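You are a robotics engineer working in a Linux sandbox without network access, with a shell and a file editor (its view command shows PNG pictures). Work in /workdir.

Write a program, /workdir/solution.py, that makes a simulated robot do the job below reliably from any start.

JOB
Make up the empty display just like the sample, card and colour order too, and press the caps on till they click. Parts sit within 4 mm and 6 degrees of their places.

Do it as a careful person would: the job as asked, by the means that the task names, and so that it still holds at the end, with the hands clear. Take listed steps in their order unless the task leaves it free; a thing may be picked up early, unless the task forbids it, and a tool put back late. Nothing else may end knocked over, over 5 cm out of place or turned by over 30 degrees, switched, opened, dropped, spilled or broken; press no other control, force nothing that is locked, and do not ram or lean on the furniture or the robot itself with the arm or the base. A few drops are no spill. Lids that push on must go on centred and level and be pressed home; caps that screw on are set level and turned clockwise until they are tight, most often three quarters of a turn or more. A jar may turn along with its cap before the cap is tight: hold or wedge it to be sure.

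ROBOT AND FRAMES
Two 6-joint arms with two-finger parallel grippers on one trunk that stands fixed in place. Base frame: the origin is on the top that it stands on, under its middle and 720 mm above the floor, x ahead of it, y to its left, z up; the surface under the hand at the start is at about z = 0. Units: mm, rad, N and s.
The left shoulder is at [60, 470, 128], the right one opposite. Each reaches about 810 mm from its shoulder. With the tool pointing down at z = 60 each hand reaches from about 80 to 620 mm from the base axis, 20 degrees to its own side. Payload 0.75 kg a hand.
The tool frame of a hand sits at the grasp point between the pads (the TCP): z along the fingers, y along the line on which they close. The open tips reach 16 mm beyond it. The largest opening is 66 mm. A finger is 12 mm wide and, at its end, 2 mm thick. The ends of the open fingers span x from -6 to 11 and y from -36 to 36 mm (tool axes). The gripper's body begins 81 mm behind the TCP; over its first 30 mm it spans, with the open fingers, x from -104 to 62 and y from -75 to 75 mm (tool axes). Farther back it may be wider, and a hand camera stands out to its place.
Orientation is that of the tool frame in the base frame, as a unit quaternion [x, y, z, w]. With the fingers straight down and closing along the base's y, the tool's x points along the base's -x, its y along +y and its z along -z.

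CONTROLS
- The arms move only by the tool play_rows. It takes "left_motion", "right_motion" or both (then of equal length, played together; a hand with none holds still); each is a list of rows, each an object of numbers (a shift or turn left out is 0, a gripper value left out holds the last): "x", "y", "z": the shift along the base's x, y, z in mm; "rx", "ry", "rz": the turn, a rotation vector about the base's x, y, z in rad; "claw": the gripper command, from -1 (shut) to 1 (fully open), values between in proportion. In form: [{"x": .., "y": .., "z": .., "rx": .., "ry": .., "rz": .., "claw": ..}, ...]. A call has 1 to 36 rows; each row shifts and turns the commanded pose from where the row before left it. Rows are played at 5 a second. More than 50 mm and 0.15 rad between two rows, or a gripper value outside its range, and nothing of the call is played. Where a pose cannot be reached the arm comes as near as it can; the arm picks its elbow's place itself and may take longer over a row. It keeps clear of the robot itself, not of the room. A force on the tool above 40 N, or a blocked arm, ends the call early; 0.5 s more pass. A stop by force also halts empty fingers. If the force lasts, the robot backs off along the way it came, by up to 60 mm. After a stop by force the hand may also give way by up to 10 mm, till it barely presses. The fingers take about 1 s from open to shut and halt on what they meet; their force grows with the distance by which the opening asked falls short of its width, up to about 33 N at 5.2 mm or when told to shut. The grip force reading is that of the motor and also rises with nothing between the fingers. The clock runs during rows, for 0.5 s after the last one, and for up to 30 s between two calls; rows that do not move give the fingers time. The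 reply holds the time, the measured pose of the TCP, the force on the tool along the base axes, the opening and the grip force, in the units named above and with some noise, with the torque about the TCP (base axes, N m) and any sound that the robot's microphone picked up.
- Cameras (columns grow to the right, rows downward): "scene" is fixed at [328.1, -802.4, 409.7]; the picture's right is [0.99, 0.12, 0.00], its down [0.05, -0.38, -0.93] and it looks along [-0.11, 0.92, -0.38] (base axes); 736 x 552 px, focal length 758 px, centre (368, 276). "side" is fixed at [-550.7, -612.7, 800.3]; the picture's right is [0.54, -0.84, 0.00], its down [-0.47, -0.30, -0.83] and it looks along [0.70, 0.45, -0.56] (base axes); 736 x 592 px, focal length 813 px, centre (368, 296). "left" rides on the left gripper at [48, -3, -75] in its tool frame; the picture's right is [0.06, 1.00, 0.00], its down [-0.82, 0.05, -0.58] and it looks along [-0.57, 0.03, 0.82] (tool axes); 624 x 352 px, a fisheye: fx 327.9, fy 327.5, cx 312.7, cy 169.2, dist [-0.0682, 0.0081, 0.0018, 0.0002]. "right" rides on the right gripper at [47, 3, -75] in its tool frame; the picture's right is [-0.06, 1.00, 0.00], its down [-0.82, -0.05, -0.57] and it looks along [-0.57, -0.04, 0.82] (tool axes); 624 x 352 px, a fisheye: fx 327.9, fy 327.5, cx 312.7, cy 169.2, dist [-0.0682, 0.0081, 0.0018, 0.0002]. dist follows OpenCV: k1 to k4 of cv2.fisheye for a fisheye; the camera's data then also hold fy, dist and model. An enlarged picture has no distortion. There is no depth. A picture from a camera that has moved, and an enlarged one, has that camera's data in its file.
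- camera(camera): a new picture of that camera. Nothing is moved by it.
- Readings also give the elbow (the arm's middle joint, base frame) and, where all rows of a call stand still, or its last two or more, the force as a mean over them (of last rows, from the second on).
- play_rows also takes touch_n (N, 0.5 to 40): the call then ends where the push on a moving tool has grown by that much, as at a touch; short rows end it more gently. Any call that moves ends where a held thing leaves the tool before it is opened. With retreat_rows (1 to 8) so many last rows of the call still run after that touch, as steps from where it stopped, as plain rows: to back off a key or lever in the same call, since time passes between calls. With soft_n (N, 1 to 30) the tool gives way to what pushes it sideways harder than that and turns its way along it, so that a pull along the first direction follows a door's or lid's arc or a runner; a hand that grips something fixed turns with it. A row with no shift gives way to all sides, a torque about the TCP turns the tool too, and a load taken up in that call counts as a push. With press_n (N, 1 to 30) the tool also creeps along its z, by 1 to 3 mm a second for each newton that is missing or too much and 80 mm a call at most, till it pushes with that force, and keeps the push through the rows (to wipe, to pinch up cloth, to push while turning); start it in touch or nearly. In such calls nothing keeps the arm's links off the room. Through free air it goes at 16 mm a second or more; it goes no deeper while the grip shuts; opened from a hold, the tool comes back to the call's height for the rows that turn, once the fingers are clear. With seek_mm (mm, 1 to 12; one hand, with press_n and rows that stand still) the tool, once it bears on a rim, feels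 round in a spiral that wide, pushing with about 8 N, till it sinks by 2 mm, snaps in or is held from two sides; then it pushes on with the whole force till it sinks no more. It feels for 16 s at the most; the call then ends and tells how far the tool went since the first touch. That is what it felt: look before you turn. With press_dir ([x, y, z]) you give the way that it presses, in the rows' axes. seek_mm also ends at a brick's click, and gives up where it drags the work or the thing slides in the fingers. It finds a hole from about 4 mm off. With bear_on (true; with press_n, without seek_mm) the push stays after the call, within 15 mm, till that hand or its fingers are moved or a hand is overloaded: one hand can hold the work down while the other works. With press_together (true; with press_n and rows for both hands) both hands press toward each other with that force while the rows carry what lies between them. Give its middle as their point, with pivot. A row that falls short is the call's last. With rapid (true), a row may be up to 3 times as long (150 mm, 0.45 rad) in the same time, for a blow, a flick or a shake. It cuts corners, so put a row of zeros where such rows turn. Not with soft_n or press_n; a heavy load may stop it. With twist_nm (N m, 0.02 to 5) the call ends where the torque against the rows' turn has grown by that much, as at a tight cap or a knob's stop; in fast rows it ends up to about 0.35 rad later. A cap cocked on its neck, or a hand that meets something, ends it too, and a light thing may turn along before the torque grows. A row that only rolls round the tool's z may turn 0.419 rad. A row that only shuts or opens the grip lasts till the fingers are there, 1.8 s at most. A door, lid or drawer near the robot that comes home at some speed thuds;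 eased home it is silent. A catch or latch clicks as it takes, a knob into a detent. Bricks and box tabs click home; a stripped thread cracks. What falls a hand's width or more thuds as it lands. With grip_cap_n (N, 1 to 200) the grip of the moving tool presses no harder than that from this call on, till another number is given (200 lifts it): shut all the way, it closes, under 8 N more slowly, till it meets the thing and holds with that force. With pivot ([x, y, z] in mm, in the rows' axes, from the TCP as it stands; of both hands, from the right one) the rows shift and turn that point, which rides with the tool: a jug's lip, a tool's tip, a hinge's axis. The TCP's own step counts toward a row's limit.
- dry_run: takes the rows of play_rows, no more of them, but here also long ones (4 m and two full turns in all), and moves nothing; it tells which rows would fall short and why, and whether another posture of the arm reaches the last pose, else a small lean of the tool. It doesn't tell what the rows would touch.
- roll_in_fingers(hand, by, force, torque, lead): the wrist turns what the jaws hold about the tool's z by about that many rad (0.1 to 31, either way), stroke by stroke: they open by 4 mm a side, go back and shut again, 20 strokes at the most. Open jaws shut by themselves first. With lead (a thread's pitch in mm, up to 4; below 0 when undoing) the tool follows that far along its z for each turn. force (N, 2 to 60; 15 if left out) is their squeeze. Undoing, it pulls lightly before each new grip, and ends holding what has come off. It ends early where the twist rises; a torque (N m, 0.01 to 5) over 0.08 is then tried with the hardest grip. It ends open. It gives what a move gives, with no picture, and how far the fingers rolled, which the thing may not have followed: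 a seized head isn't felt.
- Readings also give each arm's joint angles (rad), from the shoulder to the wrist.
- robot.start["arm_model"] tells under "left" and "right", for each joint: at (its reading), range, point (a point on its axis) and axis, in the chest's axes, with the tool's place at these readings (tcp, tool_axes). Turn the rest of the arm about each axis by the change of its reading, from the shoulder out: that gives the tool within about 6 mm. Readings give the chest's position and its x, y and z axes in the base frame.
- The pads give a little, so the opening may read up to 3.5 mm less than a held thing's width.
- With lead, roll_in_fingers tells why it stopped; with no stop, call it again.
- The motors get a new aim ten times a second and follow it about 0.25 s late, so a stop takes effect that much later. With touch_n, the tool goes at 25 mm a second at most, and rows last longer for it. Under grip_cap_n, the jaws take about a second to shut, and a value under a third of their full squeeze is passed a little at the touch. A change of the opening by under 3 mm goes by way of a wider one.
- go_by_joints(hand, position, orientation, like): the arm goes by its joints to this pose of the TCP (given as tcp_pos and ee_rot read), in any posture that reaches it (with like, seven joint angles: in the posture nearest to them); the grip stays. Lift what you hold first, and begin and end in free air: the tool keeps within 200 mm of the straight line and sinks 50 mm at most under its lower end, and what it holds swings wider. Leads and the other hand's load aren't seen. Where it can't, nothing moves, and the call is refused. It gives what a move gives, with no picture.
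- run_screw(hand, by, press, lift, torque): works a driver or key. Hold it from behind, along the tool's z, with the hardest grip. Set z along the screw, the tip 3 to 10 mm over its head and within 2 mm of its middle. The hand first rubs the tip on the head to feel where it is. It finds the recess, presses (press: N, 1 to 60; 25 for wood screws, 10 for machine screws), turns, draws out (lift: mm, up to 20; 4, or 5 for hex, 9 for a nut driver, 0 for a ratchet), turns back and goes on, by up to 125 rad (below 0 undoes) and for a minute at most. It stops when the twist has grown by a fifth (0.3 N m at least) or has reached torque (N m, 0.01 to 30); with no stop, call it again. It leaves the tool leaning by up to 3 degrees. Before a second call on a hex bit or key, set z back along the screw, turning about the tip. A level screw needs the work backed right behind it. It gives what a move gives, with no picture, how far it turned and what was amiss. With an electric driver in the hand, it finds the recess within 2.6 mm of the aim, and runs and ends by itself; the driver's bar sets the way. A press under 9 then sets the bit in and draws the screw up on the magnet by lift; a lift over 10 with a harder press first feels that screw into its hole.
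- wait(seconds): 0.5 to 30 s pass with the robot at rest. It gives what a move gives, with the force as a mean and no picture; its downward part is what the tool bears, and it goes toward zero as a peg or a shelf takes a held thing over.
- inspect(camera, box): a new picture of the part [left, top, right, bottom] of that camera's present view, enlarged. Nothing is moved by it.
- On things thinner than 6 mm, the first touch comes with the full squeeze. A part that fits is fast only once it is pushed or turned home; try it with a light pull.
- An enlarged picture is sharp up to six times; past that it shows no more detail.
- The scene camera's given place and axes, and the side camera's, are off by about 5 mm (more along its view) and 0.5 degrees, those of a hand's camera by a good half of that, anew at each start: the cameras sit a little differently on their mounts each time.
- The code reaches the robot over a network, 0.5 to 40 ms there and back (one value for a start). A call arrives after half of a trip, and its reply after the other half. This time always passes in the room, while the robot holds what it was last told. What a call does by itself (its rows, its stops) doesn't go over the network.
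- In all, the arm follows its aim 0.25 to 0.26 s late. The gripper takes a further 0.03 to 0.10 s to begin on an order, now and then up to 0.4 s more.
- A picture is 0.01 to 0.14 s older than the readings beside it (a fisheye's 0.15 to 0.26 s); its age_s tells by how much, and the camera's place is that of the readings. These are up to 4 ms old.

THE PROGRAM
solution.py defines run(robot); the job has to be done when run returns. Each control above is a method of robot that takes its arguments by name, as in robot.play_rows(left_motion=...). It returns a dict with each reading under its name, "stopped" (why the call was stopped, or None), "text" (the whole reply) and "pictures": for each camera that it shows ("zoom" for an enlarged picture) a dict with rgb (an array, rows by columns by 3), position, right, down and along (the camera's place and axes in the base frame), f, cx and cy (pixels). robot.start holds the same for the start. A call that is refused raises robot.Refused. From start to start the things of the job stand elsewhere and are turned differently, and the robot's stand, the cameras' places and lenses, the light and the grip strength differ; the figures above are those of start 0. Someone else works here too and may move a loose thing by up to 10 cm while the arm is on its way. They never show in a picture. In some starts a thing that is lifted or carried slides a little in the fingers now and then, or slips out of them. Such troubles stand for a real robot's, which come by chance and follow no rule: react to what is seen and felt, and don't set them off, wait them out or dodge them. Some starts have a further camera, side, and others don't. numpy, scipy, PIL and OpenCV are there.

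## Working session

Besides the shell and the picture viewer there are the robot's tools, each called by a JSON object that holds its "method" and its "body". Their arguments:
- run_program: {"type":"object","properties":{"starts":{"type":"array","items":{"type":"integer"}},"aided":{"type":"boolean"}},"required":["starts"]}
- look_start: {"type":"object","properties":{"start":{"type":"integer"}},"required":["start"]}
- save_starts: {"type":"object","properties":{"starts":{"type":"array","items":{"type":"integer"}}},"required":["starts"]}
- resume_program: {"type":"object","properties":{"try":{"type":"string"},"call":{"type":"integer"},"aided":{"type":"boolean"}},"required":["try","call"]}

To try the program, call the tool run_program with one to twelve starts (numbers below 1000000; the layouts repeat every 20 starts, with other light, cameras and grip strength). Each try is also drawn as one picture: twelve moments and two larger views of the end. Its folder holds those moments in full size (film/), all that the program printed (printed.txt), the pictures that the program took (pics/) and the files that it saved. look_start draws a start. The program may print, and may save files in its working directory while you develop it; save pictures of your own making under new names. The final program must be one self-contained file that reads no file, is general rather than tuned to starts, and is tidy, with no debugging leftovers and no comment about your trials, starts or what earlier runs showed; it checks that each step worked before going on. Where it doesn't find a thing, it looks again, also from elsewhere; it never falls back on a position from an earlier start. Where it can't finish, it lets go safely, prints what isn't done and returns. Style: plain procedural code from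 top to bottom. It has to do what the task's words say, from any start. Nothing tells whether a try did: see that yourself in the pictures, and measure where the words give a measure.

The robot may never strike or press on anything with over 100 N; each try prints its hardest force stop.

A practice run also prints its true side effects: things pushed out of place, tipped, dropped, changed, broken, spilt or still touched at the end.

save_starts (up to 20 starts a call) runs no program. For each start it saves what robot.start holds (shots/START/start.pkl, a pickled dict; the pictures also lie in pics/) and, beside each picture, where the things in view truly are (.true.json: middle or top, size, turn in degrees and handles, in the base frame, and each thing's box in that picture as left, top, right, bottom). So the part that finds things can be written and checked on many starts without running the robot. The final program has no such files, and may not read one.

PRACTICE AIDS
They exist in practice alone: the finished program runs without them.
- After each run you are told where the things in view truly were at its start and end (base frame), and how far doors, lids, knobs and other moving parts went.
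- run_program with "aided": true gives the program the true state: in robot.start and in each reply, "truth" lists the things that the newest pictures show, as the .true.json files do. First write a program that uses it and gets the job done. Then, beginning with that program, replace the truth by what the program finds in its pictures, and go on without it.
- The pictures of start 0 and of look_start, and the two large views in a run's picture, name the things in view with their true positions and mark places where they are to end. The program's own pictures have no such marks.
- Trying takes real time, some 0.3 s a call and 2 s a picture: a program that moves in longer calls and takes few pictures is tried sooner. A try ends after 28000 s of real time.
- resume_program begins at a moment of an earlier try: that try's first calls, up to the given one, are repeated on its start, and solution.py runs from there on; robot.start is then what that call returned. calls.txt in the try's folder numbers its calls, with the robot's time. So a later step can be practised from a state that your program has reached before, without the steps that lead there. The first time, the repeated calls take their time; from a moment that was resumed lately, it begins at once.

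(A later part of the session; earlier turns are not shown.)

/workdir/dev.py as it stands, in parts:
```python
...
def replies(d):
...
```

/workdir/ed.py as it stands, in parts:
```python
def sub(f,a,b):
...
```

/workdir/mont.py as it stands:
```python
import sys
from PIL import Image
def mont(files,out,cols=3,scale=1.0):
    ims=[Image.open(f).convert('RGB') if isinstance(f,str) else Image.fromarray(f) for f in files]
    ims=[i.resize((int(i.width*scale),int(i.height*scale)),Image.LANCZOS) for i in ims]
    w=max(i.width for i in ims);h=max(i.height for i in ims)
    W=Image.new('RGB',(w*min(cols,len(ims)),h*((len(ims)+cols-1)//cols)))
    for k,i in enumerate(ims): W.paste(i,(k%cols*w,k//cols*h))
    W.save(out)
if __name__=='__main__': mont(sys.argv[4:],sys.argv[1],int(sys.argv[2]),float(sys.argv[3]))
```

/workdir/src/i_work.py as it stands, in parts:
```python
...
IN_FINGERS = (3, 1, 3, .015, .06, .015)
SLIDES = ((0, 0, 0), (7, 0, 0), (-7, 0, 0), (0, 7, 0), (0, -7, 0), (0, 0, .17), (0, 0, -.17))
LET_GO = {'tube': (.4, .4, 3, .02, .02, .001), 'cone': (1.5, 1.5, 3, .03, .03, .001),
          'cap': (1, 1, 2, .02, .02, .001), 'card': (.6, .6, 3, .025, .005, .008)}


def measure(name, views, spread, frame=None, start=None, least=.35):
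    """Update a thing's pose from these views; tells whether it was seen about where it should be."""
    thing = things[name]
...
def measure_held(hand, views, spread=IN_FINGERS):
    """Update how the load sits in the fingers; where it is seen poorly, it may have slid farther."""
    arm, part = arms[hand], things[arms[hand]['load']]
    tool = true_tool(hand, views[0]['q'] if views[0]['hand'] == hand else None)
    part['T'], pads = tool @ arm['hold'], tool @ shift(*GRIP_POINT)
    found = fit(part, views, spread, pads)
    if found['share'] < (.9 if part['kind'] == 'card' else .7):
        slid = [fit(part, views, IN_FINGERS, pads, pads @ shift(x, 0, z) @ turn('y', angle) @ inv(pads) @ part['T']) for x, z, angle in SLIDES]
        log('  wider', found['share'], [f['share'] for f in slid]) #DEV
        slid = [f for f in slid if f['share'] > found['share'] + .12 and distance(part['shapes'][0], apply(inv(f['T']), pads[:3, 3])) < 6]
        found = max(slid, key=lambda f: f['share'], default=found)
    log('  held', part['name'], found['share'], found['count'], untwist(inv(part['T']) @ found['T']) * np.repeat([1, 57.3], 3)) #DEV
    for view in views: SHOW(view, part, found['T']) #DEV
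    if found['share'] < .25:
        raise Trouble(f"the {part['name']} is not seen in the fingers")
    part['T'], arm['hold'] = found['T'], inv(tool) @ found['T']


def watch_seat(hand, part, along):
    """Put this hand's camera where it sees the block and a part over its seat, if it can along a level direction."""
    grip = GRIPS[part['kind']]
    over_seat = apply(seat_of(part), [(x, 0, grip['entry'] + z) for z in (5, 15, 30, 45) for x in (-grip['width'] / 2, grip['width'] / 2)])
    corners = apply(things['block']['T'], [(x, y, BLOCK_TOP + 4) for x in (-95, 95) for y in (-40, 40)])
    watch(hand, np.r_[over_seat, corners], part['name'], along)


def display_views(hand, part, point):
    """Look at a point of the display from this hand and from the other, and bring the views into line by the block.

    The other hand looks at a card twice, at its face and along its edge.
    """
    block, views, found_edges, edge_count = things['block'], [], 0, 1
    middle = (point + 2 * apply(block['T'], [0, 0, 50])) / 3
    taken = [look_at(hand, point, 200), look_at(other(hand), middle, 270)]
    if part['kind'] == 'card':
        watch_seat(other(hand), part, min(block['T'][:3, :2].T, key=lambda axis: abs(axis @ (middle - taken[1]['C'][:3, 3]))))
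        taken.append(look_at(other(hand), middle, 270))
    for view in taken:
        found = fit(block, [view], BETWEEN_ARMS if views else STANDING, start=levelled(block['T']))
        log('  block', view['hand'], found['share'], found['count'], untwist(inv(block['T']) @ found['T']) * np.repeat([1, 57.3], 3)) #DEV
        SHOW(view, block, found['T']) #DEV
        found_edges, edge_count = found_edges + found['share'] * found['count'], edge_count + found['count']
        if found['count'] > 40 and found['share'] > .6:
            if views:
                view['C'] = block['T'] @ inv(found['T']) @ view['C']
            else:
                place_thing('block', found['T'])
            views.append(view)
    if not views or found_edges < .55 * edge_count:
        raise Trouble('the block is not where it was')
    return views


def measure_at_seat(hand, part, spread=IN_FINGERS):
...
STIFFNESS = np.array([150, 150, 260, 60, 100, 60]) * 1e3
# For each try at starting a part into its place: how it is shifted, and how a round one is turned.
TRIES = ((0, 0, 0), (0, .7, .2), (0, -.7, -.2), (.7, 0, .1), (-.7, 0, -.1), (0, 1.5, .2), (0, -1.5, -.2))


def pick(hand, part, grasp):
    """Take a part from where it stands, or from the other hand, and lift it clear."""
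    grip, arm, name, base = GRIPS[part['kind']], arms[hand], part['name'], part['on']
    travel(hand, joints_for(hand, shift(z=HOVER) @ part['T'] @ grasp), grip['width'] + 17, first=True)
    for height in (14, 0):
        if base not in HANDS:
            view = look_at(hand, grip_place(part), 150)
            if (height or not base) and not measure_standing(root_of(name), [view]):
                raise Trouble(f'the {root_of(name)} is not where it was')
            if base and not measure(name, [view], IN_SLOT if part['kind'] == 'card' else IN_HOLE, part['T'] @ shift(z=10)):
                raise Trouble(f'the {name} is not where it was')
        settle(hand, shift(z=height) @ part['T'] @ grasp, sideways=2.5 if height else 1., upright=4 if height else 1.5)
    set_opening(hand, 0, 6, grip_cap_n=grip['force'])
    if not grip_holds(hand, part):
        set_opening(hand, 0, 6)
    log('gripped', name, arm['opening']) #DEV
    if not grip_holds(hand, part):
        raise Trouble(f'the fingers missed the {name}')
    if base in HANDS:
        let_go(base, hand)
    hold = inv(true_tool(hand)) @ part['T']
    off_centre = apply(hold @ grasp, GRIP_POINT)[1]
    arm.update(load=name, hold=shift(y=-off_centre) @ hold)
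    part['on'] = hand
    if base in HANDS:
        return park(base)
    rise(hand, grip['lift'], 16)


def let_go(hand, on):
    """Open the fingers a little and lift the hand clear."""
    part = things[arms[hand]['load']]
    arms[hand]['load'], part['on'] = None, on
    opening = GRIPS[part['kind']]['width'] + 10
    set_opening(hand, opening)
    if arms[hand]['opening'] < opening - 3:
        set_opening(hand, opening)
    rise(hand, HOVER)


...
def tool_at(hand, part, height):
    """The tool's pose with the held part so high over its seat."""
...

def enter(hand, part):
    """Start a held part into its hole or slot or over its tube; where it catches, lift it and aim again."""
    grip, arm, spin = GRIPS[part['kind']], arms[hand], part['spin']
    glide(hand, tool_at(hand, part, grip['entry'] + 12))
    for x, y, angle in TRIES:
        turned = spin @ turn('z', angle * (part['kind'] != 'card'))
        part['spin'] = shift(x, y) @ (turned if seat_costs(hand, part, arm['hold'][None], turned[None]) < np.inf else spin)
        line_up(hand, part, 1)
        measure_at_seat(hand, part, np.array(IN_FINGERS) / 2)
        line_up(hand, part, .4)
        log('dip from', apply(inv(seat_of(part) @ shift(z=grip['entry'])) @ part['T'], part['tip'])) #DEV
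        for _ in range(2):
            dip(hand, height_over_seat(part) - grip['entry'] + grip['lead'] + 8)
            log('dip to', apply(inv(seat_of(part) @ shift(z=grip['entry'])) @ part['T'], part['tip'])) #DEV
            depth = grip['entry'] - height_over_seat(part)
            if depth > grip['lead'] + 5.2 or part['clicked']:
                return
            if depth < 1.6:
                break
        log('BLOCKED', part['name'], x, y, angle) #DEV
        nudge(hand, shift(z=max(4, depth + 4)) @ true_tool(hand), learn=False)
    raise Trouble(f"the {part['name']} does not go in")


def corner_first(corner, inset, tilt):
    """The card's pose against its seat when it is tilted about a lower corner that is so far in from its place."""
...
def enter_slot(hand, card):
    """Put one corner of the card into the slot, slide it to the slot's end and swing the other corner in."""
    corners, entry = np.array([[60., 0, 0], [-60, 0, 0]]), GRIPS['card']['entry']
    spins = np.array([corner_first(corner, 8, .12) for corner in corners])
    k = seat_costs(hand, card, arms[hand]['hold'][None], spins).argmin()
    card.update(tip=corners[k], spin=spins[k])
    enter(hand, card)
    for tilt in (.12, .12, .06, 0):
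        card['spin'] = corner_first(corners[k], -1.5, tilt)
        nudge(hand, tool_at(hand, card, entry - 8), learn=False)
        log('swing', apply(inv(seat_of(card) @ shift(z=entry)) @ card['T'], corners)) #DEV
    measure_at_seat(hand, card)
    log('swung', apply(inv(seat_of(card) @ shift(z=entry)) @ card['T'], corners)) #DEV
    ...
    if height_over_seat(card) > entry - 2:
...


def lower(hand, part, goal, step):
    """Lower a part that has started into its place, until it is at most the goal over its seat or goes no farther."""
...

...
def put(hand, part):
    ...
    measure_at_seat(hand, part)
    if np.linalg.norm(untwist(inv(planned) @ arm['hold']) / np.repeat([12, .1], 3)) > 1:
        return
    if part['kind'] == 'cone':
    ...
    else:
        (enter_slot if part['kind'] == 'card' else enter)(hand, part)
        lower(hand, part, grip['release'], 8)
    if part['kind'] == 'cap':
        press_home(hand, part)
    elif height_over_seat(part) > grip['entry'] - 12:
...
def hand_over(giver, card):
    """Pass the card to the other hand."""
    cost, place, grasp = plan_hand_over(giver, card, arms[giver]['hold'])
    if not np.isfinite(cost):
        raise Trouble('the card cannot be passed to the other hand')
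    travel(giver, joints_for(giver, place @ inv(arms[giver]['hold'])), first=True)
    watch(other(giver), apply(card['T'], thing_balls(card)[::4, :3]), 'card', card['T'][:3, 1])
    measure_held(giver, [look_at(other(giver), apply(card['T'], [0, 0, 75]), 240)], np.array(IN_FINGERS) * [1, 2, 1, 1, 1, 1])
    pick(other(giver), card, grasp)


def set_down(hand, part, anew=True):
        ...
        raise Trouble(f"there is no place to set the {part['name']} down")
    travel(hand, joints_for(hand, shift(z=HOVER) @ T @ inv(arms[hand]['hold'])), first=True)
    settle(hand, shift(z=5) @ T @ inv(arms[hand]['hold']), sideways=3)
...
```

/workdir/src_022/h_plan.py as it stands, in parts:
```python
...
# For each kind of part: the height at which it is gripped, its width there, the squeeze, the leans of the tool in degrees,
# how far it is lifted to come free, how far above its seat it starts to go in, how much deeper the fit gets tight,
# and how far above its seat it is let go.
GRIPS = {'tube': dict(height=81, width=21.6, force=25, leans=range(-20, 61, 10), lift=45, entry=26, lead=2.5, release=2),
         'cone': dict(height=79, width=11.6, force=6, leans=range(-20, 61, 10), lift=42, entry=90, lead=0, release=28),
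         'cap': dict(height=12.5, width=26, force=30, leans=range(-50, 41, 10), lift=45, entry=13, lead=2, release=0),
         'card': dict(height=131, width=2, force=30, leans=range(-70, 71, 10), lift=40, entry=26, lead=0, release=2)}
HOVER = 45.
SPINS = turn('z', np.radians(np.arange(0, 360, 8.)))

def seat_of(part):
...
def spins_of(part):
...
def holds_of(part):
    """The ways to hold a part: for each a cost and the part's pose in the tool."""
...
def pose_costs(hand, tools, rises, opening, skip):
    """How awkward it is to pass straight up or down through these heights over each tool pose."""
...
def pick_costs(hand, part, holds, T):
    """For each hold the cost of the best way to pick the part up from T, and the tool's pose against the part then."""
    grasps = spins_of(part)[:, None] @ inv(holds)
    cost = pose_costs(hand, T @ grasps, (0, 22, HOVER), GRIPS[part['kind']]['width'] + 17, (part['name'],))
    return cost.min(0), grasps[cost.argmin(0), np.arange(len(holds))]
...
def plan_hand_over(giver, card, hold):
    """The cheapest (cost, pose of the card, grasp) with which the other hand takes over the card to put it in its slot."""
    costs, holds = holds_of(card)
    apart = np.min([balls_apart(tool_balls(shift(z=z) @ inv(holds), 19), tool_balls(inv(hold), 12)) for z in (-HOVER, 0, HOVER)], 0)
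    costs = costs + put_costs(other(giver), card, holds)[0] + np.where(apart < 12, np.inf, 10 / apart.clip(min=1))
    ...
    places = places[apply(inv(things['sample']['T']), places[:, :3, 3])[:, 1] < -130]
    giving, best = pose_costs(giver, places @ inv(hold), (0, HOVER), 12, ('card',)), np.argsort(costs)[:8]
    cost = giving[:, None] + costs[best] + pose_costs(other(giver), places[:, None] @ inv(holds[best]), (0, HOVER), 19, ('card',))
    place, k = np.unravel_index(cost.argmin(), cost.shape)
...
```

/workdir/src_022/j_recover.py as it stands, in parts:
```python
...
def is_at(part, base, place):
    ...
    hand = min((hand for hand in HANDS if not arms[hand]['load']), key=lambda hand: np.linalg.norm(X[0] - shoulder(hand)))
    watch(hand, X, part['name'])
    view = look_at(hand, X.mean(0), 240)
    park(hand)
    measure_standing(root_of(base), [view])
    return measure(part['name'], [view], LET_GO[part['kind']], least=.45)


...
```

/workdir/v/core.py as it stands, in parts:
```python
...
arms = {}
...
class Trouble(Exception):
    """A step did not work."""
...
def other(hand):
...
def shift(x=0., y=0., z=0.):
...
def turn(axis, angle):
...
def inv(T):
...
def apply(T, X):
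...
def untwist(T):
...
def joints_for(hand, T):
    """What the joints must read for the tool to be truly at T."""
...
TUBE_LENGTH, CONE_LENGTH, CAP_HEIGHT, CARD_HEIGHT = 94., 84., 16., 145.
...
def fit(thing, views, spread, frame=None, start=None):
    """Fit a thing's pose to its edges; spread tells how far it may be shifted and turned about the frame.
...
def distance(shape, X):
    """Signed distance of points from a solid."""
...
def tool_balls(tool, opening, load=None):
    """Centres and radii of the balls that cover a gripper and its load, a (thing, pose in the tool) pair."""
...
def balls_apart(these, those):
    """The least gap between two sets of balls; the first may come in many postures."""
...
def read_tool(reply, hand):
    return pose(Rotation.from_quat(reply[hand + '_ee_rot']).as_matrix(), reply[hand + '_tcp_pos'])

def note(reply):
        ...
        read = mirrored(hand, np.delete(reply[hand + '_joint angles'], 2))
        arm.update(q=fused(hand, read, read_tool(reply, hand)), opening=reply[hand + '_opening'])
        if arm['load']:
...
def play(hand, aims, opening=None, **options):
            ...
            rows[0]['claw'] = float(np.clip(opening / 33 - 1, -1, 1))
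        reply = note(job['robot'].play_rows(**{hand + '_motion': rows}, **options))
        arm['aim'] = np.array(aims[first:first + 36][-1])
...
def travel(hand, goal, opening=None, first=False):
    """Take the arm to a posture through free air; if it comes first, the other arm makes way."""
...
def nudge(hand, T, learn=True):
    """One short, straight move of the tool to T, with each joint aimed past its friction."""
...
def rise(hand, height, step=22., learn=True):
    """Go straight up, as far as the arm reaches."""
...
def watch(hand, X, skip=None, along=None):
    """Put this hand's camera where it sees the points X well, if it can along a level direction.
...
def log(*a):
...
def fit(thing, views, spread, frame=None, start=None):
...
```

```bash
cd /workdir && cat > e1.py <<'EOF'
from ed import sub
sub('h_plan.py', '''# how far it is lifted to come free, how far above its seat it starts to go in, how much deeper the fit gets tight,
# and how far above its seat it is let go.
GRIPS = {'tube': dict(height=81, width=21.6, force=25, leans=range(-20, 61, 10), lift=45, entry=26, lead=2.5, release=2),
         'cone': dict(height=79, width=11.6, force=6, leans=range(-20, 61, 10), lift=42, entry=90, lead=0, release=28),
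         'cap': dict(height=12.5, width=26, force=30, leans=range(-50, 41, 10), lift=45, entry=13, lead=2, release=0),
         'card': dict(height=131, width=2, force=30, leans=range(-70, 71, 10), lift=40, entry=26, lead=0, release=2)}
HOVER = 45.
''', '''# how far over the grip the fingers are clear of it, how far above its seat it starts to go in, how much deeper the fit
# gets tight, and how far above its seat it is let go.
GRIPS = {'tube': dict(height=81, width=21.6, force=25, leans=range(-20, 61, 10), hover=45, entry=26, lead=2.5, release=2),
         'cone': dict(height=79, width=11.6, force=6, leans=range(-20, 61, 10), hover=45, entry=90, lead=0, release=28),
         'cap': dict(height=12.5, width=26, force=30, leans=range(-50, 41, 10), hover=45, entry=13, lead=2, release=0),
         'card': dict(height=114, width=2, force=40, leans=range(-70, 71, 10), hover=60, entry=26, lead=0, release=2)}
LIFT = 43.
''')
sub('h_plan.py', '''    grasps = spins_of(part)[:, None] @ inv(holds)
    cost = pose_costs(hand, T @ grasps, (0, 22, HOVER), GRIPS[part['kind']]['width'] + 17, (part['name'],))''',
'''    grip, grasps = GRIPS[part['kind']], spins_of(part)[:, None] @ inv(holds)
    cost = pose_costs(hand, T @ grasps, (0, 22, grip['hover']), grip['width'] + 17, (part['name'],))''')
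sub('h_plan.py', '''    costs, holds = holds_of(card)
    apart = np.min([balls_apart(tool_balls(shift(z=z) @ inv(holds), 19), tool_balls(inv(hold), 12)) for z in (-HOVER, 0, HOVER)], 0)''',
'''    (costs, holds), hover = holds_of(card), GRIPS['card']['hover']
    apart = np.min([balls_apart(tool_balls(shift(z=z) @ inv(holds), 19), tool_balls(inv(hold), 12)) for z in np.linspace(-hover, hover, 5)], 0)''')
sub('h_plan.py', "places @ inv(hold), (0, HOVER)", "places @ inv(hold), (0, hover)")
sub('h_plan.py', "inv(holds[best]), (0, HOVER)", "inv(holds[best]), (0, hover)")
sub('i_work.py', "shift(z=HOVER) @ part['T'] @ grasp", "shift(z=grip['hover']) @ part['T'] @ grasp")
sub('i_work.py', "rise(hand, grip['lift'], 16)", "rise(hand, LIFT, 16)")
sub('i_work.py', "    rise(hand, HOVER)\n", "    rise(hand, GRIPS[part['kind']]['hover'])\n")
sub('i_work.py', "shift(z=HOVER) @ T @ inv", "shift(z=LIFT) @ T @ inv")
sub('i_work.py', "    for height in (14, 0):\n", "    for height in (grip['hover'] - 31, 0):\n")
# slides
sub('i_work.py', "SLIDES = ((0, 0, 0), (7, 0, 0), (-7, 0, 0), (0, 7, 0), (0, -7, 0), (0, 0, .17), (0, 0, -.17))\n", "")
sub('i_work.py', '''          'cap': (1, 1, 2, .02, .02, .001), 'card': (.6, .6, 3, .025, .005, .008)}
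''', '''          'cap': (1, 1, 2, .02, .02, .001), 'card': (.6, .6, 3, .025, .005, .008)}
ASKEW = (6, 1, 6, .03, .1, .01)
# How a part may have slid in the fingers: sideways, down and round the pads.
SLIDES = [(7, 0, 0), (-7, 0, 0), (0, -7, 0)] + [(0, down, angle) for down in (0, 8, 16, 24) for angle in (0, .17, -.17)]
''')
sub('i_work.py', '''    found = fit(part, views, spread, pads)
    if found['share'] < (.9 if part['kind'] == 'card' else .7):
        slid = [fit(part, views, IN_FINGERS, pads, pads @ shift(x, 0, z) @ turn('y', angle) @ inv(pads) @ part['T']) for x, z, angle in SLIDES]
        log('  wider', found['share'], [f['share'] for f in slid]) #DEV
        slid = [f for f in slid if f['share'] > found['share'] + .12 and distance(part['shapes'][0], apply(inv(f['T']), pads[:3, 3])) < 6]
        found = max(slid, key=lambda f: f['share'], default=found)
''', '''    found, card = fit(part, views, spread, pads), part['kind'] == 'card'

    def between_pads(T):
        return distance(part['shapes'][0], apply(inv(T), pads[:3, 3])) < 6

    if found['share'] < (.85 if card else .7):
        starts = [shift(z=-down) @ pads @ shift(x) @ turn('y', angle) @ inv(pads) @ part['T'] for x, down, angle in SLIDES]
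        slid = [fit(part, views, IN_FINGERS, pads, start) for start in starts if between_pads(start)]
        log('  wider', found['share'], [f['share'] for f in slid]) #DEV
        found = max((f for f in slid if f['share'] > found['share'] + .12 and between_pads(f['T'])), key=lambda f: f['share'], default=found)
''')
sub('i_work.py', "    if found['share'] < .25:\n", "    if found['share'] < (.55 if card else .25):\n")
sub('i_work.py', '''def watch_seat(''', '''def has_slid(hand, hold):
    """Whether the load now sits too differently in the fingers for what was planned with this hold."""
    return np.linalg.norm(untwist(inv(hold) @ arms[hand]['hold']) / np.repeat([12, .1], 3)) > 1


def watch_seat(''')
sub('i_work.py', '''    if np.linalg.norm(untwist(inv(planned) @ arm['hold']) / np.repeat([12, .1], 3)) > 1:
''', '''    if has_slid(hand, planned):
''')
sub('i_work.py', '''    """Pass the card to the other hand."""
    cost, place, grasp = plan_hand_over(giver, card, arms[giver]['hold'])
''', '''    """Pass the card to the other hand; one that has slid far in the fingers is left to be planned anew."""
    planned = arms[giver]['hold']
    cost, place, grasp = plan_hand_over(giver, card, planned)
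''')
sub('i_work.py', "travel(giver, joints_for(giver, place @ inv(arms[giver]['hold'])), first=True)", "travel(giver, joints_for(giver, place @ inv(planned)), first=True)")
sub('i_work.py', '''    pick(other(giver), card, grasp)
''', '''    if not has_slid(giver, planned):
        pick(other(giver), card, grasp)
''')
# tries
sub('i_work.py', '''# For each try at starting a part into its place: how it is shifted, and how a round one is turned.
TRIES = ((0, 0, 0), (0, .7, .2), (0, -.7, -.2), (.7, 0, .1), (-.7, 0, -.1), (0, 1.5, .2), (0, -1.5, -.2))
''', '''# For each try at starting a part into its place: how it is shifted and turned.
ROUND_TRIES = ((0, 0, 0), (0, .7, .2), (0, -.7, -.2), (.7, 0, .1), (-.7, 0, -.1), (0, 1.5, .2), (0, -1.5, -.2))
CARD_TRIES = [(0, y, 0) for y in (0, .6, -.6, 1.3, -1.3, 0, 2, -2)]
''')
sub('i_work.py', '''def enter(hand, part):''', '''def enter(hand, part, tries):''')
sub('i_work.py', '''    for x, y, angle in TRIES:
        turned = spin @ turn('z', angle * (part['kind'] != 'card'))
''', '''    for x, y, angle in tries:
        turned = spin @ turn('z', angle)
''')
a=open('src/i_work.py').read()
i=a.index("    enter(hand, card)\n"); j=a.index("def lower(")
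a=a[:i]+'''    enter(hand, card, CARD_TRIES)
    for _ in range(3):
        for tilt in (.12, .12, .06, 0):
            card['spin'] = corner_first(corners[k], -1.5, tilt)
            nudge(hand, tool_at(hand, card, entry - 8), learn=False)
            log('swing', apply(inv(seat_of(card) @ shift(z=entry)) @ card['T'], corners)) #DEV
        measure_at_seat(hand, card)
        log('swung', apply(inv(seat_of(card) @ shift(z=entry)) @ card['T'], corners)) #DEV
        depths = entry - apply(inv(seat_of(card)) @ card['T'], corners)[:, 2]
        if depths.min() > 2:
            return card.update(tip=corners[depths.argmin()], spin=np.eye(4))
        if depths[k] < 2:
            break
    raise Trouble('the card does not go into its slot')


'''+a[j:]
open('src/i_work.py','w').write(a)
sub('i_work.py', '''    else:
        (enter_slot if part['kind'] == 'card' else enter)(hand, part)
        lower(hand, part, grip['release'], 8)
''', '''    else:
        if part['kind'] == 'card':
            enter_slot(hand, part)
        else:
            enter(hand, part, ROUND_TRIES)
        lower(hand, part, grip['release'], 8)
''')
sub('j_recover.py', '''    watch(hand, X, part['name'])
''', '''    watch(hand, X, part['name'], part['T'][:3, 1] if part['kind'] == 'card' else None)
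''')
sub('j_recover.py', '''    return measure(part['name'], [view], LET_GO[part['kind']], least=.45)
''', '''    if part['kind'] == 'card':
        return (measure('card', [view], LET_GO['card'], least=.6)
                or measure('card', [view], ASKEW, part['T'] @ shift(z=CARD_HEIGHT / 2), part['T'] @ shift(z=12), least=.6))
    return measure(part['name'], [view], LET_GO[part['kind']], least=.45)
''')
EOF
python3 e1.py && python3 build.py && grep -n "HOVER\|'lift'" src/*.py; grep -h "held card" runs/02[123]_start*/log.txt | awk '{print $5}' | sort -n | head -12 | xargs; grep -h "fit card" runs/02[123]_start*/log.txt | awk '{print $5}' | sort -n | xargs
```

```text
1812 lines
0.45 0.67 0.72 0.72 0.73 0.75 0.76 0.76 0.77 0.77 0.80 0.80
0.00 0.01 0.01 0.01 0.01 0.02 0.02 0.03 0.03 0.04 0.05 0.05 0.06 0.06 0.06 0.08 0.09 0.10 0.10 0.13 0.15 0.16 0.17 0.17 0.18 0.20 0.20 0.27 0.27 0.53 0.54 0.56 0.57 0.61 0.64 0.66 0.67 0.68 0.71 0.71 0.71 0.71 0.72 0.73 0.73 0.74 0.74 0.74 0.76 0.78 0.79 0.79 0.80 0.83 0.83 0.84 0.84 0.84 0.84 0.84 0.84 0.84 0.85 0.85 0.86 0.87 0.87 0.87 0.88 0.88 0.88 0.88 0.89 0.89 0.89 0.90 0.90 0.90 0.91 0.91 0.91 0.91 0.91 0.91 0.92 0.92 0.92 0.92 0.93 0.93 0.93 0.93 0.93 0.93 0.93 0.93 0.93 0.94 0.94 0.94 0.95 0.95 0.95 0.95 0.95 0.95 0.95 0.96 0.97 0.97 0.97 0.97 0.97 0.98 0.98 0.98 0.99 0.99 0.99 0.99 1.00 1.00 1.00 1.00
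```

{"method": "run_program", "body": {"starts": [1040,23,32,31,4047,28], "aided": true}}

```text
start 1040: the program ran to its end; ended at 240 s after 116 calls; force stops 0; side effects: none; picture: runs/024_start1040/film.png
truly, at the start (base frame, mm): display block middle [231.0, -107.0, 17.0], turned -160.0 degrees; header card middle [496.0, 111.0, 79.0], turned -75.0 degrees; clear tube middle [255.0, 204.0, 52.0], turned -68.0 degrees; brown cone middle [347.0, -237.0, 48.0], turned -88.0 degrees; clear tube middle [274.0, 158.0, 52.0], turned -68.0 degrees; pink cone middle [297.0, -239.0, 48.0], turned -88.0 degrees; clear tube middle [302.0, 223.0, 52.0], turned -68.0 degrees; white cone middle [349.0, -287.0, 48.0], turned -88.0 degrees; clear tube middle [320.0, 176.0, 52.0], turned -68.0 degrees; green cone middle [299.0, -289.0, 48.0], turned -88.0 degrees; brown cap middle [444.0, -262.0, 8.0], turned -12.0 degrees; pink cap middle [397.0, 29.0, 8.0], turned 20.0 degrees; white cap middle [401.0, -157.0, 8.0], turned 87.0 degrees; green cap middle [135.0, -215.0, 8.0], turned 154.0 degrees; cone rack middle [323.0, -263.0, 14.0], turned -88.0 degrees; tube rack middle [288.0, 190.0, 15.0], turned -68.0 degrees
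truly, at the end (base frame, mm): display block middle [231.0, -107.0, 17.0], turned -160.0 degrees; header card middle [241.0, -134.0, 81.0], turned -160.0 degrees; clear tube middle [255.0, 204.0, 52.0], turned -68.0 degrees; brown cone middle [347.0, -237.0, 48.0], turned -88.0 degrees; clear tube middle [274.0, 158.0, 52.0], turned -68.0 degrees; pink cone middle [297.0, -239.0, 48.0], turned -88.0 degrees; clear tube middle [302.0, 223.0, 52.0], turned -68.0 degrees; white cone middle [349.0, -287.0, 48.0], turned -88.0 degrees; clear tube middle [320.0, 176.0, 52.0], turned -68.0 degrees; green cone middle [299.0, -289.0, 48.0], turned -88.0 degrees; brown cap middle [444.0, -262.0, 8.0], turned -12.0 degrees; pink cap middle [397.0, 29.0, 8.0], turned 20.0 degrees; white cap middle [401.0, -157.0, 8.0], turned 87.0 degrees; green cap middle [135.0, -215.0, 8.0], turned 154.0 degrees; cone rack middle [323.0, -263.0, 14.0], turned -88.0 degrees; tube rack middle [288.0, 190.0, 15.0], turned -68.0 degrees
Not in place: tube 1, tube 2, tube 3, tube 4, brown cone, pink cone, white cone, green cone, brown cap, pink cap, white cap, green cap.

start 23: the program ran to its end; ended at 210 s after 103 calls; force stops 0; side effects: none; picture: runs/024_start23/film.png
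truly, at the start (base frame, mm): display block middle [200.0, -156.0, 17.0], turned 77.0 degrees; header card middle [402.0, 172.0, 79.0], turned -70.0 degrees; clear tube middle [220.0, 139.0, 52.0], turned -60.0 degrees; brown cone middle [417.0, -305.0, 48.0], turned -88.0 degrees; clear tube middle [246.0, 96.0, 52.0], turned -60.0 degrees; pink cone middle [367.0, -307.0, 48.0], turned -88.0 degrees; clear tube middle [264.0, 164.0, 52.0], turned -60.0 degrees; white cone middle [419.0, -355.0, 48.0], turned -88.0 degrees; clear tube middle [289.0, 121.0, 52.0], turned -60.0 degrees; green cone middle [369.0, -357.0, 48.0], turned -88.0 degrees; brown cap middle [335.0, -74.0, 8.0], turned 50.0 degrees; pink cap middle [404.0, -458.0, 8.0], turned -62.0 degrees; white cap middle [268.0, 5.0, 8.0], turned -131.0 degrees; green cap middle [118.0, 43.0, 8.0], turned -112.0 degrees; tube rack middle [255.0, 130.0, 15.0], turned -60.0 degrees; card holder middle [400.0, 171.0, 12.0], turned -70.0 degrees
truly, at the end (base frame, mm): display block middle [200.0, -156.0, 17.0], turned 77.0 degrees; header card middle [173.0, -150.0, 81.0], turned 77.0 degrees; clear tube middle [220.0, 139.0, 52.0], turned -60.0 degrees; brown cone middle [417.0, -305.0, 48.0], turned -88.0 degrees; clear tube middle [246.0, 96.0, 52.0], turned -60.0 degrees; pink cone middle [367.0, -307.0, 48.0], turned -88.0 degrees; clear tube middle [264.0, 164.0, 52.0], turned -60.0 degrees; white cone middle [419.0, -355.0, 48.0], turned -88.0 degrees; clear tube middle [289.0, 121.0, 52.0], turned -60.0 degrees; green cone middle [369.0, -357.0, 48.0], turned -88.0 degrees; brown cap middle [335.0, -74.0, 8.0], turned 50.0 degrees; pink cap middle [404.0, -458.0, 8.0], turned -62.0 degrees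; white cap middle [268.0, 5.0, 8.0], turned -131.0 degrees; green cap middle [118.0, 43.0, 8.0], turned -112.0 degrees; cone rack middle [393.0, -331.0, 14.0], turned -88.0 degrees
Not in place: tube 1, tube 2, tube 3, tube 4, brown cone, pink cone, white cone, green cone, brown cap, pink cap, white cap, green cap.

start 32: the program ran to its end; ended at 187 s after 95 calls; force stops 0; side effects: none; picture: runs/024_start32/film.png
truly, at the start (base frame, mm): display block middle [239.0, -225.0, 17.0], turned -5.0 degrees; header card middle [438.0, 126.0, 79.0], turned -100.0 degrees; clear tube middle [298.0, 179.0, 52.0], turned -127.0 degrees; brown cone middle [453.0, -205.0, 48.0], turned -88.0 degrees; clear tube middle [268.0, 139.0, 52.0], turned -127.0 degrees; pink cone middle [403.0, -206.0, 48.0], turned -88.0 degrees; clear tube middle [338.0, 149.0, 52.0], turned -127.0 degrees; white cone middle [455.0, -255.0, 48.0], turned -88.0 degrees; clear tube middle [308.0, 109.0, 52.0], turned -127.0 degrees; green cone middle [405.0, -256.0, 48.0], turned -88.0 degrees; brown cap middle [331.0, -86.0, 8.0], turned 105.0 degrees; pink cap middle [357.0, -354.0, 8.0], turned -22.0 degrees; white cap middle [401.0, -118.0, 8.0], turned -90.0 degrees; green cap middle [579.0, -203.0, 8.0], turned 85.0 degrees; tube rack middle [303.0, 144.0, 15.0], turned -127.0 degrees; card holder middle [436.0, 127.0, 12.0], turned -100.0 degrees
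truly, at the end (base frame, mm): display block middle [239.0, -225.0, 17.0], turned -5.0 degrees; header card middle [242.0, -199.0, 81.0], turned -5.0 degrees; clear tube middle [298.0, 179.0, 52.0], turned -127.0 degrees; brown cone middle [453.0, -205.0, 48.0], turned -88.0 degrees; clear tube middle [268.0, 139.0, 52.0], turned -127.0 degrees; pink cone middle [403.0, -206.0, 48.0], turned -88.0 degrees; clear tube middle [338.0, 149.0, 52.0], turned -127.0 degrees; white cone middle [455.0, -255.0, 48.0], turned -88.0 degrees; clear tube middle [308.0, 109.0, 52.0], turned -127.0 degrees; green cone middle [405.0, -256.0, 48.0], turned -88.0 degrees; brown cap middle [331.0, -86.0, 8.0], turned 105.0 degrees; pink cap middle [357.0, -354.0, 8.0], turned -22.0 degrees; white cap middle [401.0, -118.0, 8.0], turned -90.0 degrees; green cap middle [579.0, -203.0, 8.0], turned 85.0 degrees
Not in place: tube 1, tube 2, tube 3, tube 4, brown cone, pink cone, white cone, green cone, brown cap, pink cap, white cap, green cap.

start 31: the program ran to its end; ended at 261 s after 134 calls; force stops 0; side effects: none; picture: runs/024_start31/film.png
truly, at the start (base frame, mm): display block middle [397.0, -12.0, 17.0], turned 175.0 degrees; header card middle [462.0, 238.0, 79.0], turned -119.0 degrees; clear tube middle [258.0, 213.0, 52.0], turned -81.0 degrees; brown cone middle [336.0, -147.0, 48.0], turned -92.0 degrees; clear tube middle [266.0, 164.0, 52.0], turned -81.0 degrees; pink cone middle [286.0, -145.0, 48.0], turned -92.0 degrees; clear tube middle [308.0, 221.0, 52.0], turned -81.0 degrees; white cone middle [334.0, -197.0, 48.0], turned -92.0 degrees; clear tube middle [316.0, 172.0, 52.0], turned -81.0 degrees; green cone middle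 [284.0, -195.0, 48.0], turned -92.0 degrees; brown cap middle [283.0, 81.0, 8.0], turned 10.0 degrees; pink cap middle [219.0, -329.0, 8.0], turned 150.0 degrees; white cap middle [411.0, 132.0, 8.0], turned 35.0 degrees; green cap middle [149.0, -143.0, 8.0], turned -69.0 degrees; cone rack middle [310.0, -171.0, 14.0], turned -92.0 degrees; tube rack middle [287.0, 193.0, 15.0], turned -81.0 degrees
truly, at the end (base frame, mm): display block middle [397.0, -12.0, 17.0], turned 175.0 degrees; header card middle [393.0, -39.0, 81.0], turned 174.0 degrees; clear tube middle [258.0, 213.0, 52.0], turned -81.0 degrees; brown cone middle [336.0, -147.0, 48.0], turned -92.0 degrees; clear tube middle [266.0, 164.0, 52.0], turned -81.0 degrees; pink cone middle [286.0, -145.0, 48.0], turned -92.0 degrees; clear tube middle [308.0, 221.0, 52.0], turned -81.0 degrees; white cone middle [334.0, -197.0, 48.0], turned -92.0 degrees; clear tube middle [316.0, 172.0, 52.0], turned -81.0 degrees; green cone middle [284.0, -195.0, 48.0], turned -92.0 degrees; brown cap middle [283.0, 81.0, 8.0], turned 10.0 degrees; pink cap middle [219.0, -329.0, 8.0], turned 150.0 degrees; white cap middle [411.0, 132.0, 8.0], turned 35.0 degrees; green cap middle [149.0, -143.0, 8.0], turned -69.0 degrees; tube rack middle [287.0, 193.0, 15.0], turned -81.0 degrees
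Not in place: tube 1, tube 2, tube 3, tube 4, brown cone, pink cone, white cone, green cone, brown cap, pink cap, white cap, green cap.

start 4047: the program ran to its end; ended at 226 s after 121 calls; force stops 0; side effects: none; picture: runs/024_start4047/film.png
truly, at the start (base frame, mm): display block middle [237.0, -13.0, 17.0], turned 178.0 degrees; header card middle [434.0, 231.0, 79.0], turned -114.0 degrees; clear tube middle [188.0, 146.0, 52.0], turned -93.0 degrees; brown cone middle [435.0, -161.0, 48.0], turned -93.0 degrees; clear tube middle [185.0, 96.0, 52.0], turned -93.0 degrees; pink cone middle [385.0, -158.0, 48.0], turned -93.0 degrees; clear tube middle [238.0, 144.0, 52.0], turned -93.0 degrees; white cone middle [432.0, -211.0, 48.0], turned -93.0 degrees; clear tube middle [235.0, 94.0, 52.0], turned -93.0 degrees; green cone middle [382.0, -208.0, 48.0], turned -93.0 degrees; brown cap middle [403.0, 58.0, 8.0], turned -14.0 degrees; pink cap middle [213.0, -100.0, 8.0], turned -65.0 degrees; white cap middle [244.0, -253.0, 8.0], turned 135.0 degrees; green cap middle [347.0, 114.0, 8.0], turned 127.0 degrees; tube rack middle [212.0, 120.0, 15.0], turned -93.0 degrees; cone rack middle [409.0, -185.0, 14.0], turned -93.0 degrees
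truly, at the end (base frame, mm): display block middle [237.0, -13.0, 17.0], turned 178.0 degrees; header card middle [235.0, -42.0, 81.0], turned 178.0 degrees; clear tube middle [188.0, 146.0, 52.0], turned -93.0 degrees; brown cone middle [435.0, -161.0, 48.0], turned -93.0 degrees; clear tube middle [185.0, 96.0, 52.0], turned -93.0 degrees; pink cone middle [385.0, -158.0, 48.0], turned -93.0 degrees; clear tube middle [238.0, 144.0, 52.0], turned -93.0 degrees; white cone middle [432.0, -211.0, 48.0], turned -93.0 degrees; clear tube middle [235.0, 94.0, 52.0], turned -93.0 degrees; green cone middle [382.0, -208.0, 48.0], turned -93.0 degrees; brown cap middle [403.0, 58.0, 8.0], turned -14.0 degrees; pink cap middle [213.0, -100.0, 8.0], turned -65.0 degrees; white cap middle [244.0, -253.0, 8.0], turned 135.0 degrees; green cap middle [347.0, 114.0, 8.0], turned 127.0 degrees; card holder middle [429.0, 234.0, 12.0], turned -115.0 degrees
Not in place: tube 1, tube 2, tube 3, tube 4, brown cone, pink cone, white cone, green cone, brown cap, pink cap, white cap, green cap.

start 28: the program ran to its end; ended at 215 s after 97 calls; force stops 0; side effects: none; picture: runs/024_start28/film.png
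truly, at the start (base frame, mm): display block middle [230.0, -54.0, 17.0], turned -63.0 degrees; header card middle [394.0, 57.0, 79.0], turned -95.0 degrees; clear tube middle [122.0, 198.0, 52.0], turned -63.0 degrees; brown cone middle [276.0, -223.0, 48.0], turned -100.0 degrees; clear tube middle [145.0, 154.0, 52.0], turned -63.0 degrees; pink cone middle [227.0, -215.0, 48.0], turned -100.0 degrees; clear tube middle [167.0, 221.0, 52.0], turned -63.0 degrees; white cone middle [268.0, -272.0, 48.0], turned -100.0 degrees; clear tube middle [189.0, 176.0, 52.0], turned -63.0 degrees; green cone middle [218.0, -264.0, 48.0], turned -100.0 degrees; brown cap middle [46.0, -206.0, 8.0], turned 84.0 degrees; pink cap middle [367.0, -163.0, 8.0], turned 76.0 degrees; white cap middle [50.0, -106.0, 8.0], turned 19.0 degrees; green cap middle [457.0, -233.0, 8.0], turned 153.0 degrees; card holder middle [391.0, 58.0, 12.0], turned -95.0 degrees; tube rack middle [156.0, 187.0, 15.0], turned -63.0 degrees
truly, at the end (base frame, mm): display block middle [230.0, -54.0, 17.0], turned -63.0 degrees; header card middle [256.0, -40.0, 81.0], turned -63.0 degrees; clear tube middle [122.0, 198.0, 52.0], turned -63.0 degrees; brown cone middle [276.0, -223.0, 48.0], turned -100.0 degrees; clear tube middle [145.0, 154.0, 52.0], turned -63.0 degrees; pink cone middle [227.0, -215.0, 48.0], turned -100.0 degrees; clear tube middle [167.0, 221.0, 52.0], turned -63.0 degrees; white cone middle [268.0, -272.0, 48.0], turned -100.0 degrees; clear tube middle [189.0, 176.0, 52.0], turned -63.0 degrees; green cone middle [218.0, -264.0, 48.0], turned -100.0 degrees; brown cap middle [46.0, -206.0, 8.0], turned 84.0 degrees; pink cap middle [367.0, -163.0, 8.0], turned 76.0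 degrees; white cap middle [50.0, -106.0, 8.0], turned 19.0 degrees; green cap middle [457.0, -233.0, 8.0], turned 153.0 degrees; cone rack middle [247.0, -244.0, 14.0], turned -100.0 degrees
Not in place: tube 1, tube 2, tube 3, tube 4, brown cone, pink cone, white cone, green cone, brown cap, pink cap, white cap, green cap.
```

```bash
cd /workdir; for s in 1040 23 32 31 4047 28; do echo "== $s"; grep -E "PLAN|gripped|wider|held|BLOCKED|swung|SITS|TROUBLE" runs/024_start$s/log.txt | cut -c1-130; done; python3 - <<'EOF'
import sys;sys.path.insert(0,'/workdir')
from dev import *
for s in (1040,):
  d='024_start%d'%s;k=0;out=[]
  for i,(n,kk,r) in enumerate(replies(d)):
    if n!='play_rows': continue
    for h in ('left','right'):
      if r[h+'_opening']<3 and h+'_motion' in kk:
        t=[x for x in r.get('truth') or [] if 'header' in x['name']]
        if t: out.append('%d%s:%.0f/%d'%(i,h[0],r[h+'_tcp_pos'][2]-t[0]['centre'][2],t[0]['tilt']))
  print(s,*out)
EOF
```

```text
== 1040
[40 70s] PLAN card inf 3.47 left 40.00 [-30.06  -0.   118.52]
[48 113s] gripped card 1.60
[54 125s]   held card 0.94 199 [ 0.86  0.12 -4.79  1.13 -0.36  0.33]
[60 136s] gripped card 1.50
[72 169s]   held card 0.96 212 [ 0.54  0.6   2.41  0.22 -0.2  -0.21]
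[81 182s]   held card 0.96 324 [ 0.83 -0.05 -0.89 -0.09 -0.1  -0.13]
[94 200s]   held card 0.87 212 [ 2.34  1.19 -0.79  0.79 -1.08  0.78]
[94 200s] swung [[ 59.19  -0.8   -2.6 ] [-60.78  -2.78  -4.04]]
[107 219s] SITS card [-0.13  0.87 -0.72] 0.79
== 23
[40 72s] PLAN card inf 3.82 left 40.00 [-30.06  -0.   118.52]
[48 114s] gripped card 1.40
[54 126s]   held card 0.97 198 [-0.68 -1.28 -0.18  0.75 -0.09 -0.15]
[60 138s] gripped card 1.20
[70 164s]   held card 0.99 421 [ 6.06  1.21 -2.33  0.46 -3.89  0.76]
[76 171s]   held card 0.93 455 [-0.11  0.12 -0.29  0.06 -0.19  0.04]
[86 182s]   held card 0.99 256 [0.56 0.24 0.19 0.12 0.06 0.08]
[86 182s] swung [[ 59.18   0.62 -10.18] [-60.82   0.11 -10.2 ]]
[97 195s] SITS card [-1.11 -0.3   0.25] 0.67
== 32
[40 74s] PLAN card 1.48 1.48 right 40.00 [ 53.06   0.   118.52]
[48 114s] gripped card 1.60
[57 132s]   held card 0.95 333 [0.95 0.69 0.84 0.29 0.06 0.1 ]
[63 140s]   held card 0.90 426 [ 0.01 -0.41 -0.64 -0.17  0.11 -0.16]
[76 155s]   wider 0.84 (0.92 0.82 0.76 0.84 0.91 0.84 0.83 0.66 0.82 0.82 0.82 0.81 0.78 0.80 0.76)
[76 155s]   held card 0.84 250 [ 0.93  1.68 -1.08  0.87 -0.67  0.17]
[76 155s] swung [[ 59.48  -0.05 -10.79] [-60.51  -0.09 -12.75]]
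[86 169s] SITS card [ 0.89 -1.89  0.21] 1.62
== 31
[40 74s] PLAN card 0.50 0.50 left 30.00 [ 29.17   0.   119.68]
[48 114s] gripped card 1.40
[57 135s]   held card 0.88 266 [-0.32  0.    1.05  0.16  0.11  0.01]
[65 150s]   wider 0.75 (0.75 0.97 0.75 0.98 0.97 0.91 0.97 0.97 0.69 0.74 0.35 0.73 0.79 0.27 0.77)
[65 150s]   held card 0.98 236 [0.28 0.28 0.46 0.14 0.08 0.4 ]
[71 160s] BLOCKED card 0 0 0
[77 168s]   wider 0.77 (0.72 0.76 0.73 0.73 0.59 0.67 0.86 0.44 0.55 0.79 0.36 0.79 0.80 0.28 0.65)
[77 168s]   held card 0.77 380 [ 2.38  0.09 -2.12 -0.03 -1.42 -0.13]
[83 179s] BLOCKED card 0 0.60 0
[90 188s]   held card 0.95 371 [ 1.28  0.01  0.01 -0.01 -0.29 -0.01]
[96 197s] BLOCKED card 0 -0.60 0
[104 208s]   held card 0.93 372 [ 1.09 -0.18 -0.31 -0.07 -0.85  0.01]
[118 229s]   held card 0.90 223 [-1.21  1.5  -0.4   0.64  0.59 -0.18]
[118 229s] swung [[ 60.52  -0.99 -10.02] [-59.47  -0.91  -8.86]]
[128 244s] SITS card [ 0.62 -0.13 -1.24] 0.35
== 4047
[40 73s] PLAN card 0.15 0.15 left 20.00 [  5.09   0.   120.66]
[48 113s] gripped card 1.20
[57 130s]   wider 0.85 (0.85 0.89 0.89 0.85 0.85 0.89 0.77 0.70 0.72 0.71 0.34 0.70 0.56 0.34 0.64)
[57 130s]   held card 0.85 307 [-0.43 -1.8   0.06 -0.47  0.07  0.37]
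[64 141s]   held card 0.93 364 [-0.29  0.19  0.67  0.15  0.28 -0.66]
[70 149s] BLOCKED card 0 0 0
[78 158s]   wider 0.69 (0.68 0.56 0.71 0.73 0.69 0.71 0.65 0.41 0.49 0.56 0.42 0.55 0.53 0.34 0.54)
[78 158s]   held card 0.69 359 [ 0.43 -0.07 -0.82  0.06 -0.25  0.06]
[81 164s] BLOCKED card 0 0.60 0
[88 171s]   wider 0.84 (0.84 0.75 0.83 0.77 0.84 0.84 0.83 0.83 0.73 0.74 0.45 0.55 0.72 0.41 0.74)
[88 171s]   held card 0.84 358 [ 0.49  0.   -0.53 -0.1  -0.27  0.01]
[102 190s]   wider 0.76 (0.76 0.77 0.81 0.76 0.86 0.82 0.78 0.79 0.78 0.80 0.76 0.78 0.78 0.70 0.73)
[102 190s]   held card 0.76 233 [-0.57  1.11  0.06  0.5   0.29  0.32]
[102 190s] swung [[ 60.58   0.32 -10.6 ] [-59.41   0.01  -9.34]]
[112 206s] SITS card [0.51 0.89 0.34] 0.60
== 28
[40 73s] PLAN card 0.08 0.08 left -10.00 [  1.07   0.   122.31]
[48 114s] gripped card 1.20
[57 138s]   wider 0.84 (0.83 0.75 0.95 0.84 0.91 0.84 0.85 0.61 0.84 0.59 0.48 0.42 0.55 0.45 0.40)
[57 138s]   held card 0.84 235 [ 0.76  0.33  0.18 -0.18 -0.17  0.18]
[65 155s]   held card 0.93 311 [-1.89  0.88 -2.78  0.54  0.36 -0.14]
[79 175s]   wider 0.78 (0.78 0.62 0.72 0.78 0.66 0.95 0.95 0.67 0.65 0.70 0.59 0.79 0.65 0.47 0.61)
[79 175s]   held card 0.95 205 [ 0.87 -0.75 -2.13 -0.45 -0.27  0.33]
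[79 175s] swung [[ 59.4    0.34 -12.9 ] [-60.6   -0.09 -12.96]]
[88 192s] SITS card [-0.34  2.03 -0.93] 1.83
1040 48l:53/2 49l:53/2 50l:53/2 51l:53/2 52l:54/0 60r:38/1 66r:46/47 67r:44/0 73r:46/2 74r:46/4 75r:46/5 76r:46/7 77r:46/6 82r:46/6 83r:46/6 84r:47/6 85r:46/6 86r:48/7 87r:47/7 88r:46/8 89r:46/4 90r:44/1 95r:44/1 96r:45/1 97r:45/1 98r:44/1 99r:45/1
```

```bash
cd /workdir && sed -i "s/^ONLY = .*/ONLY = None/" src/z_dev.py && python3 build.py && rm -rf src_025 && cp -r src src_025
```

```text
1812 lines
```

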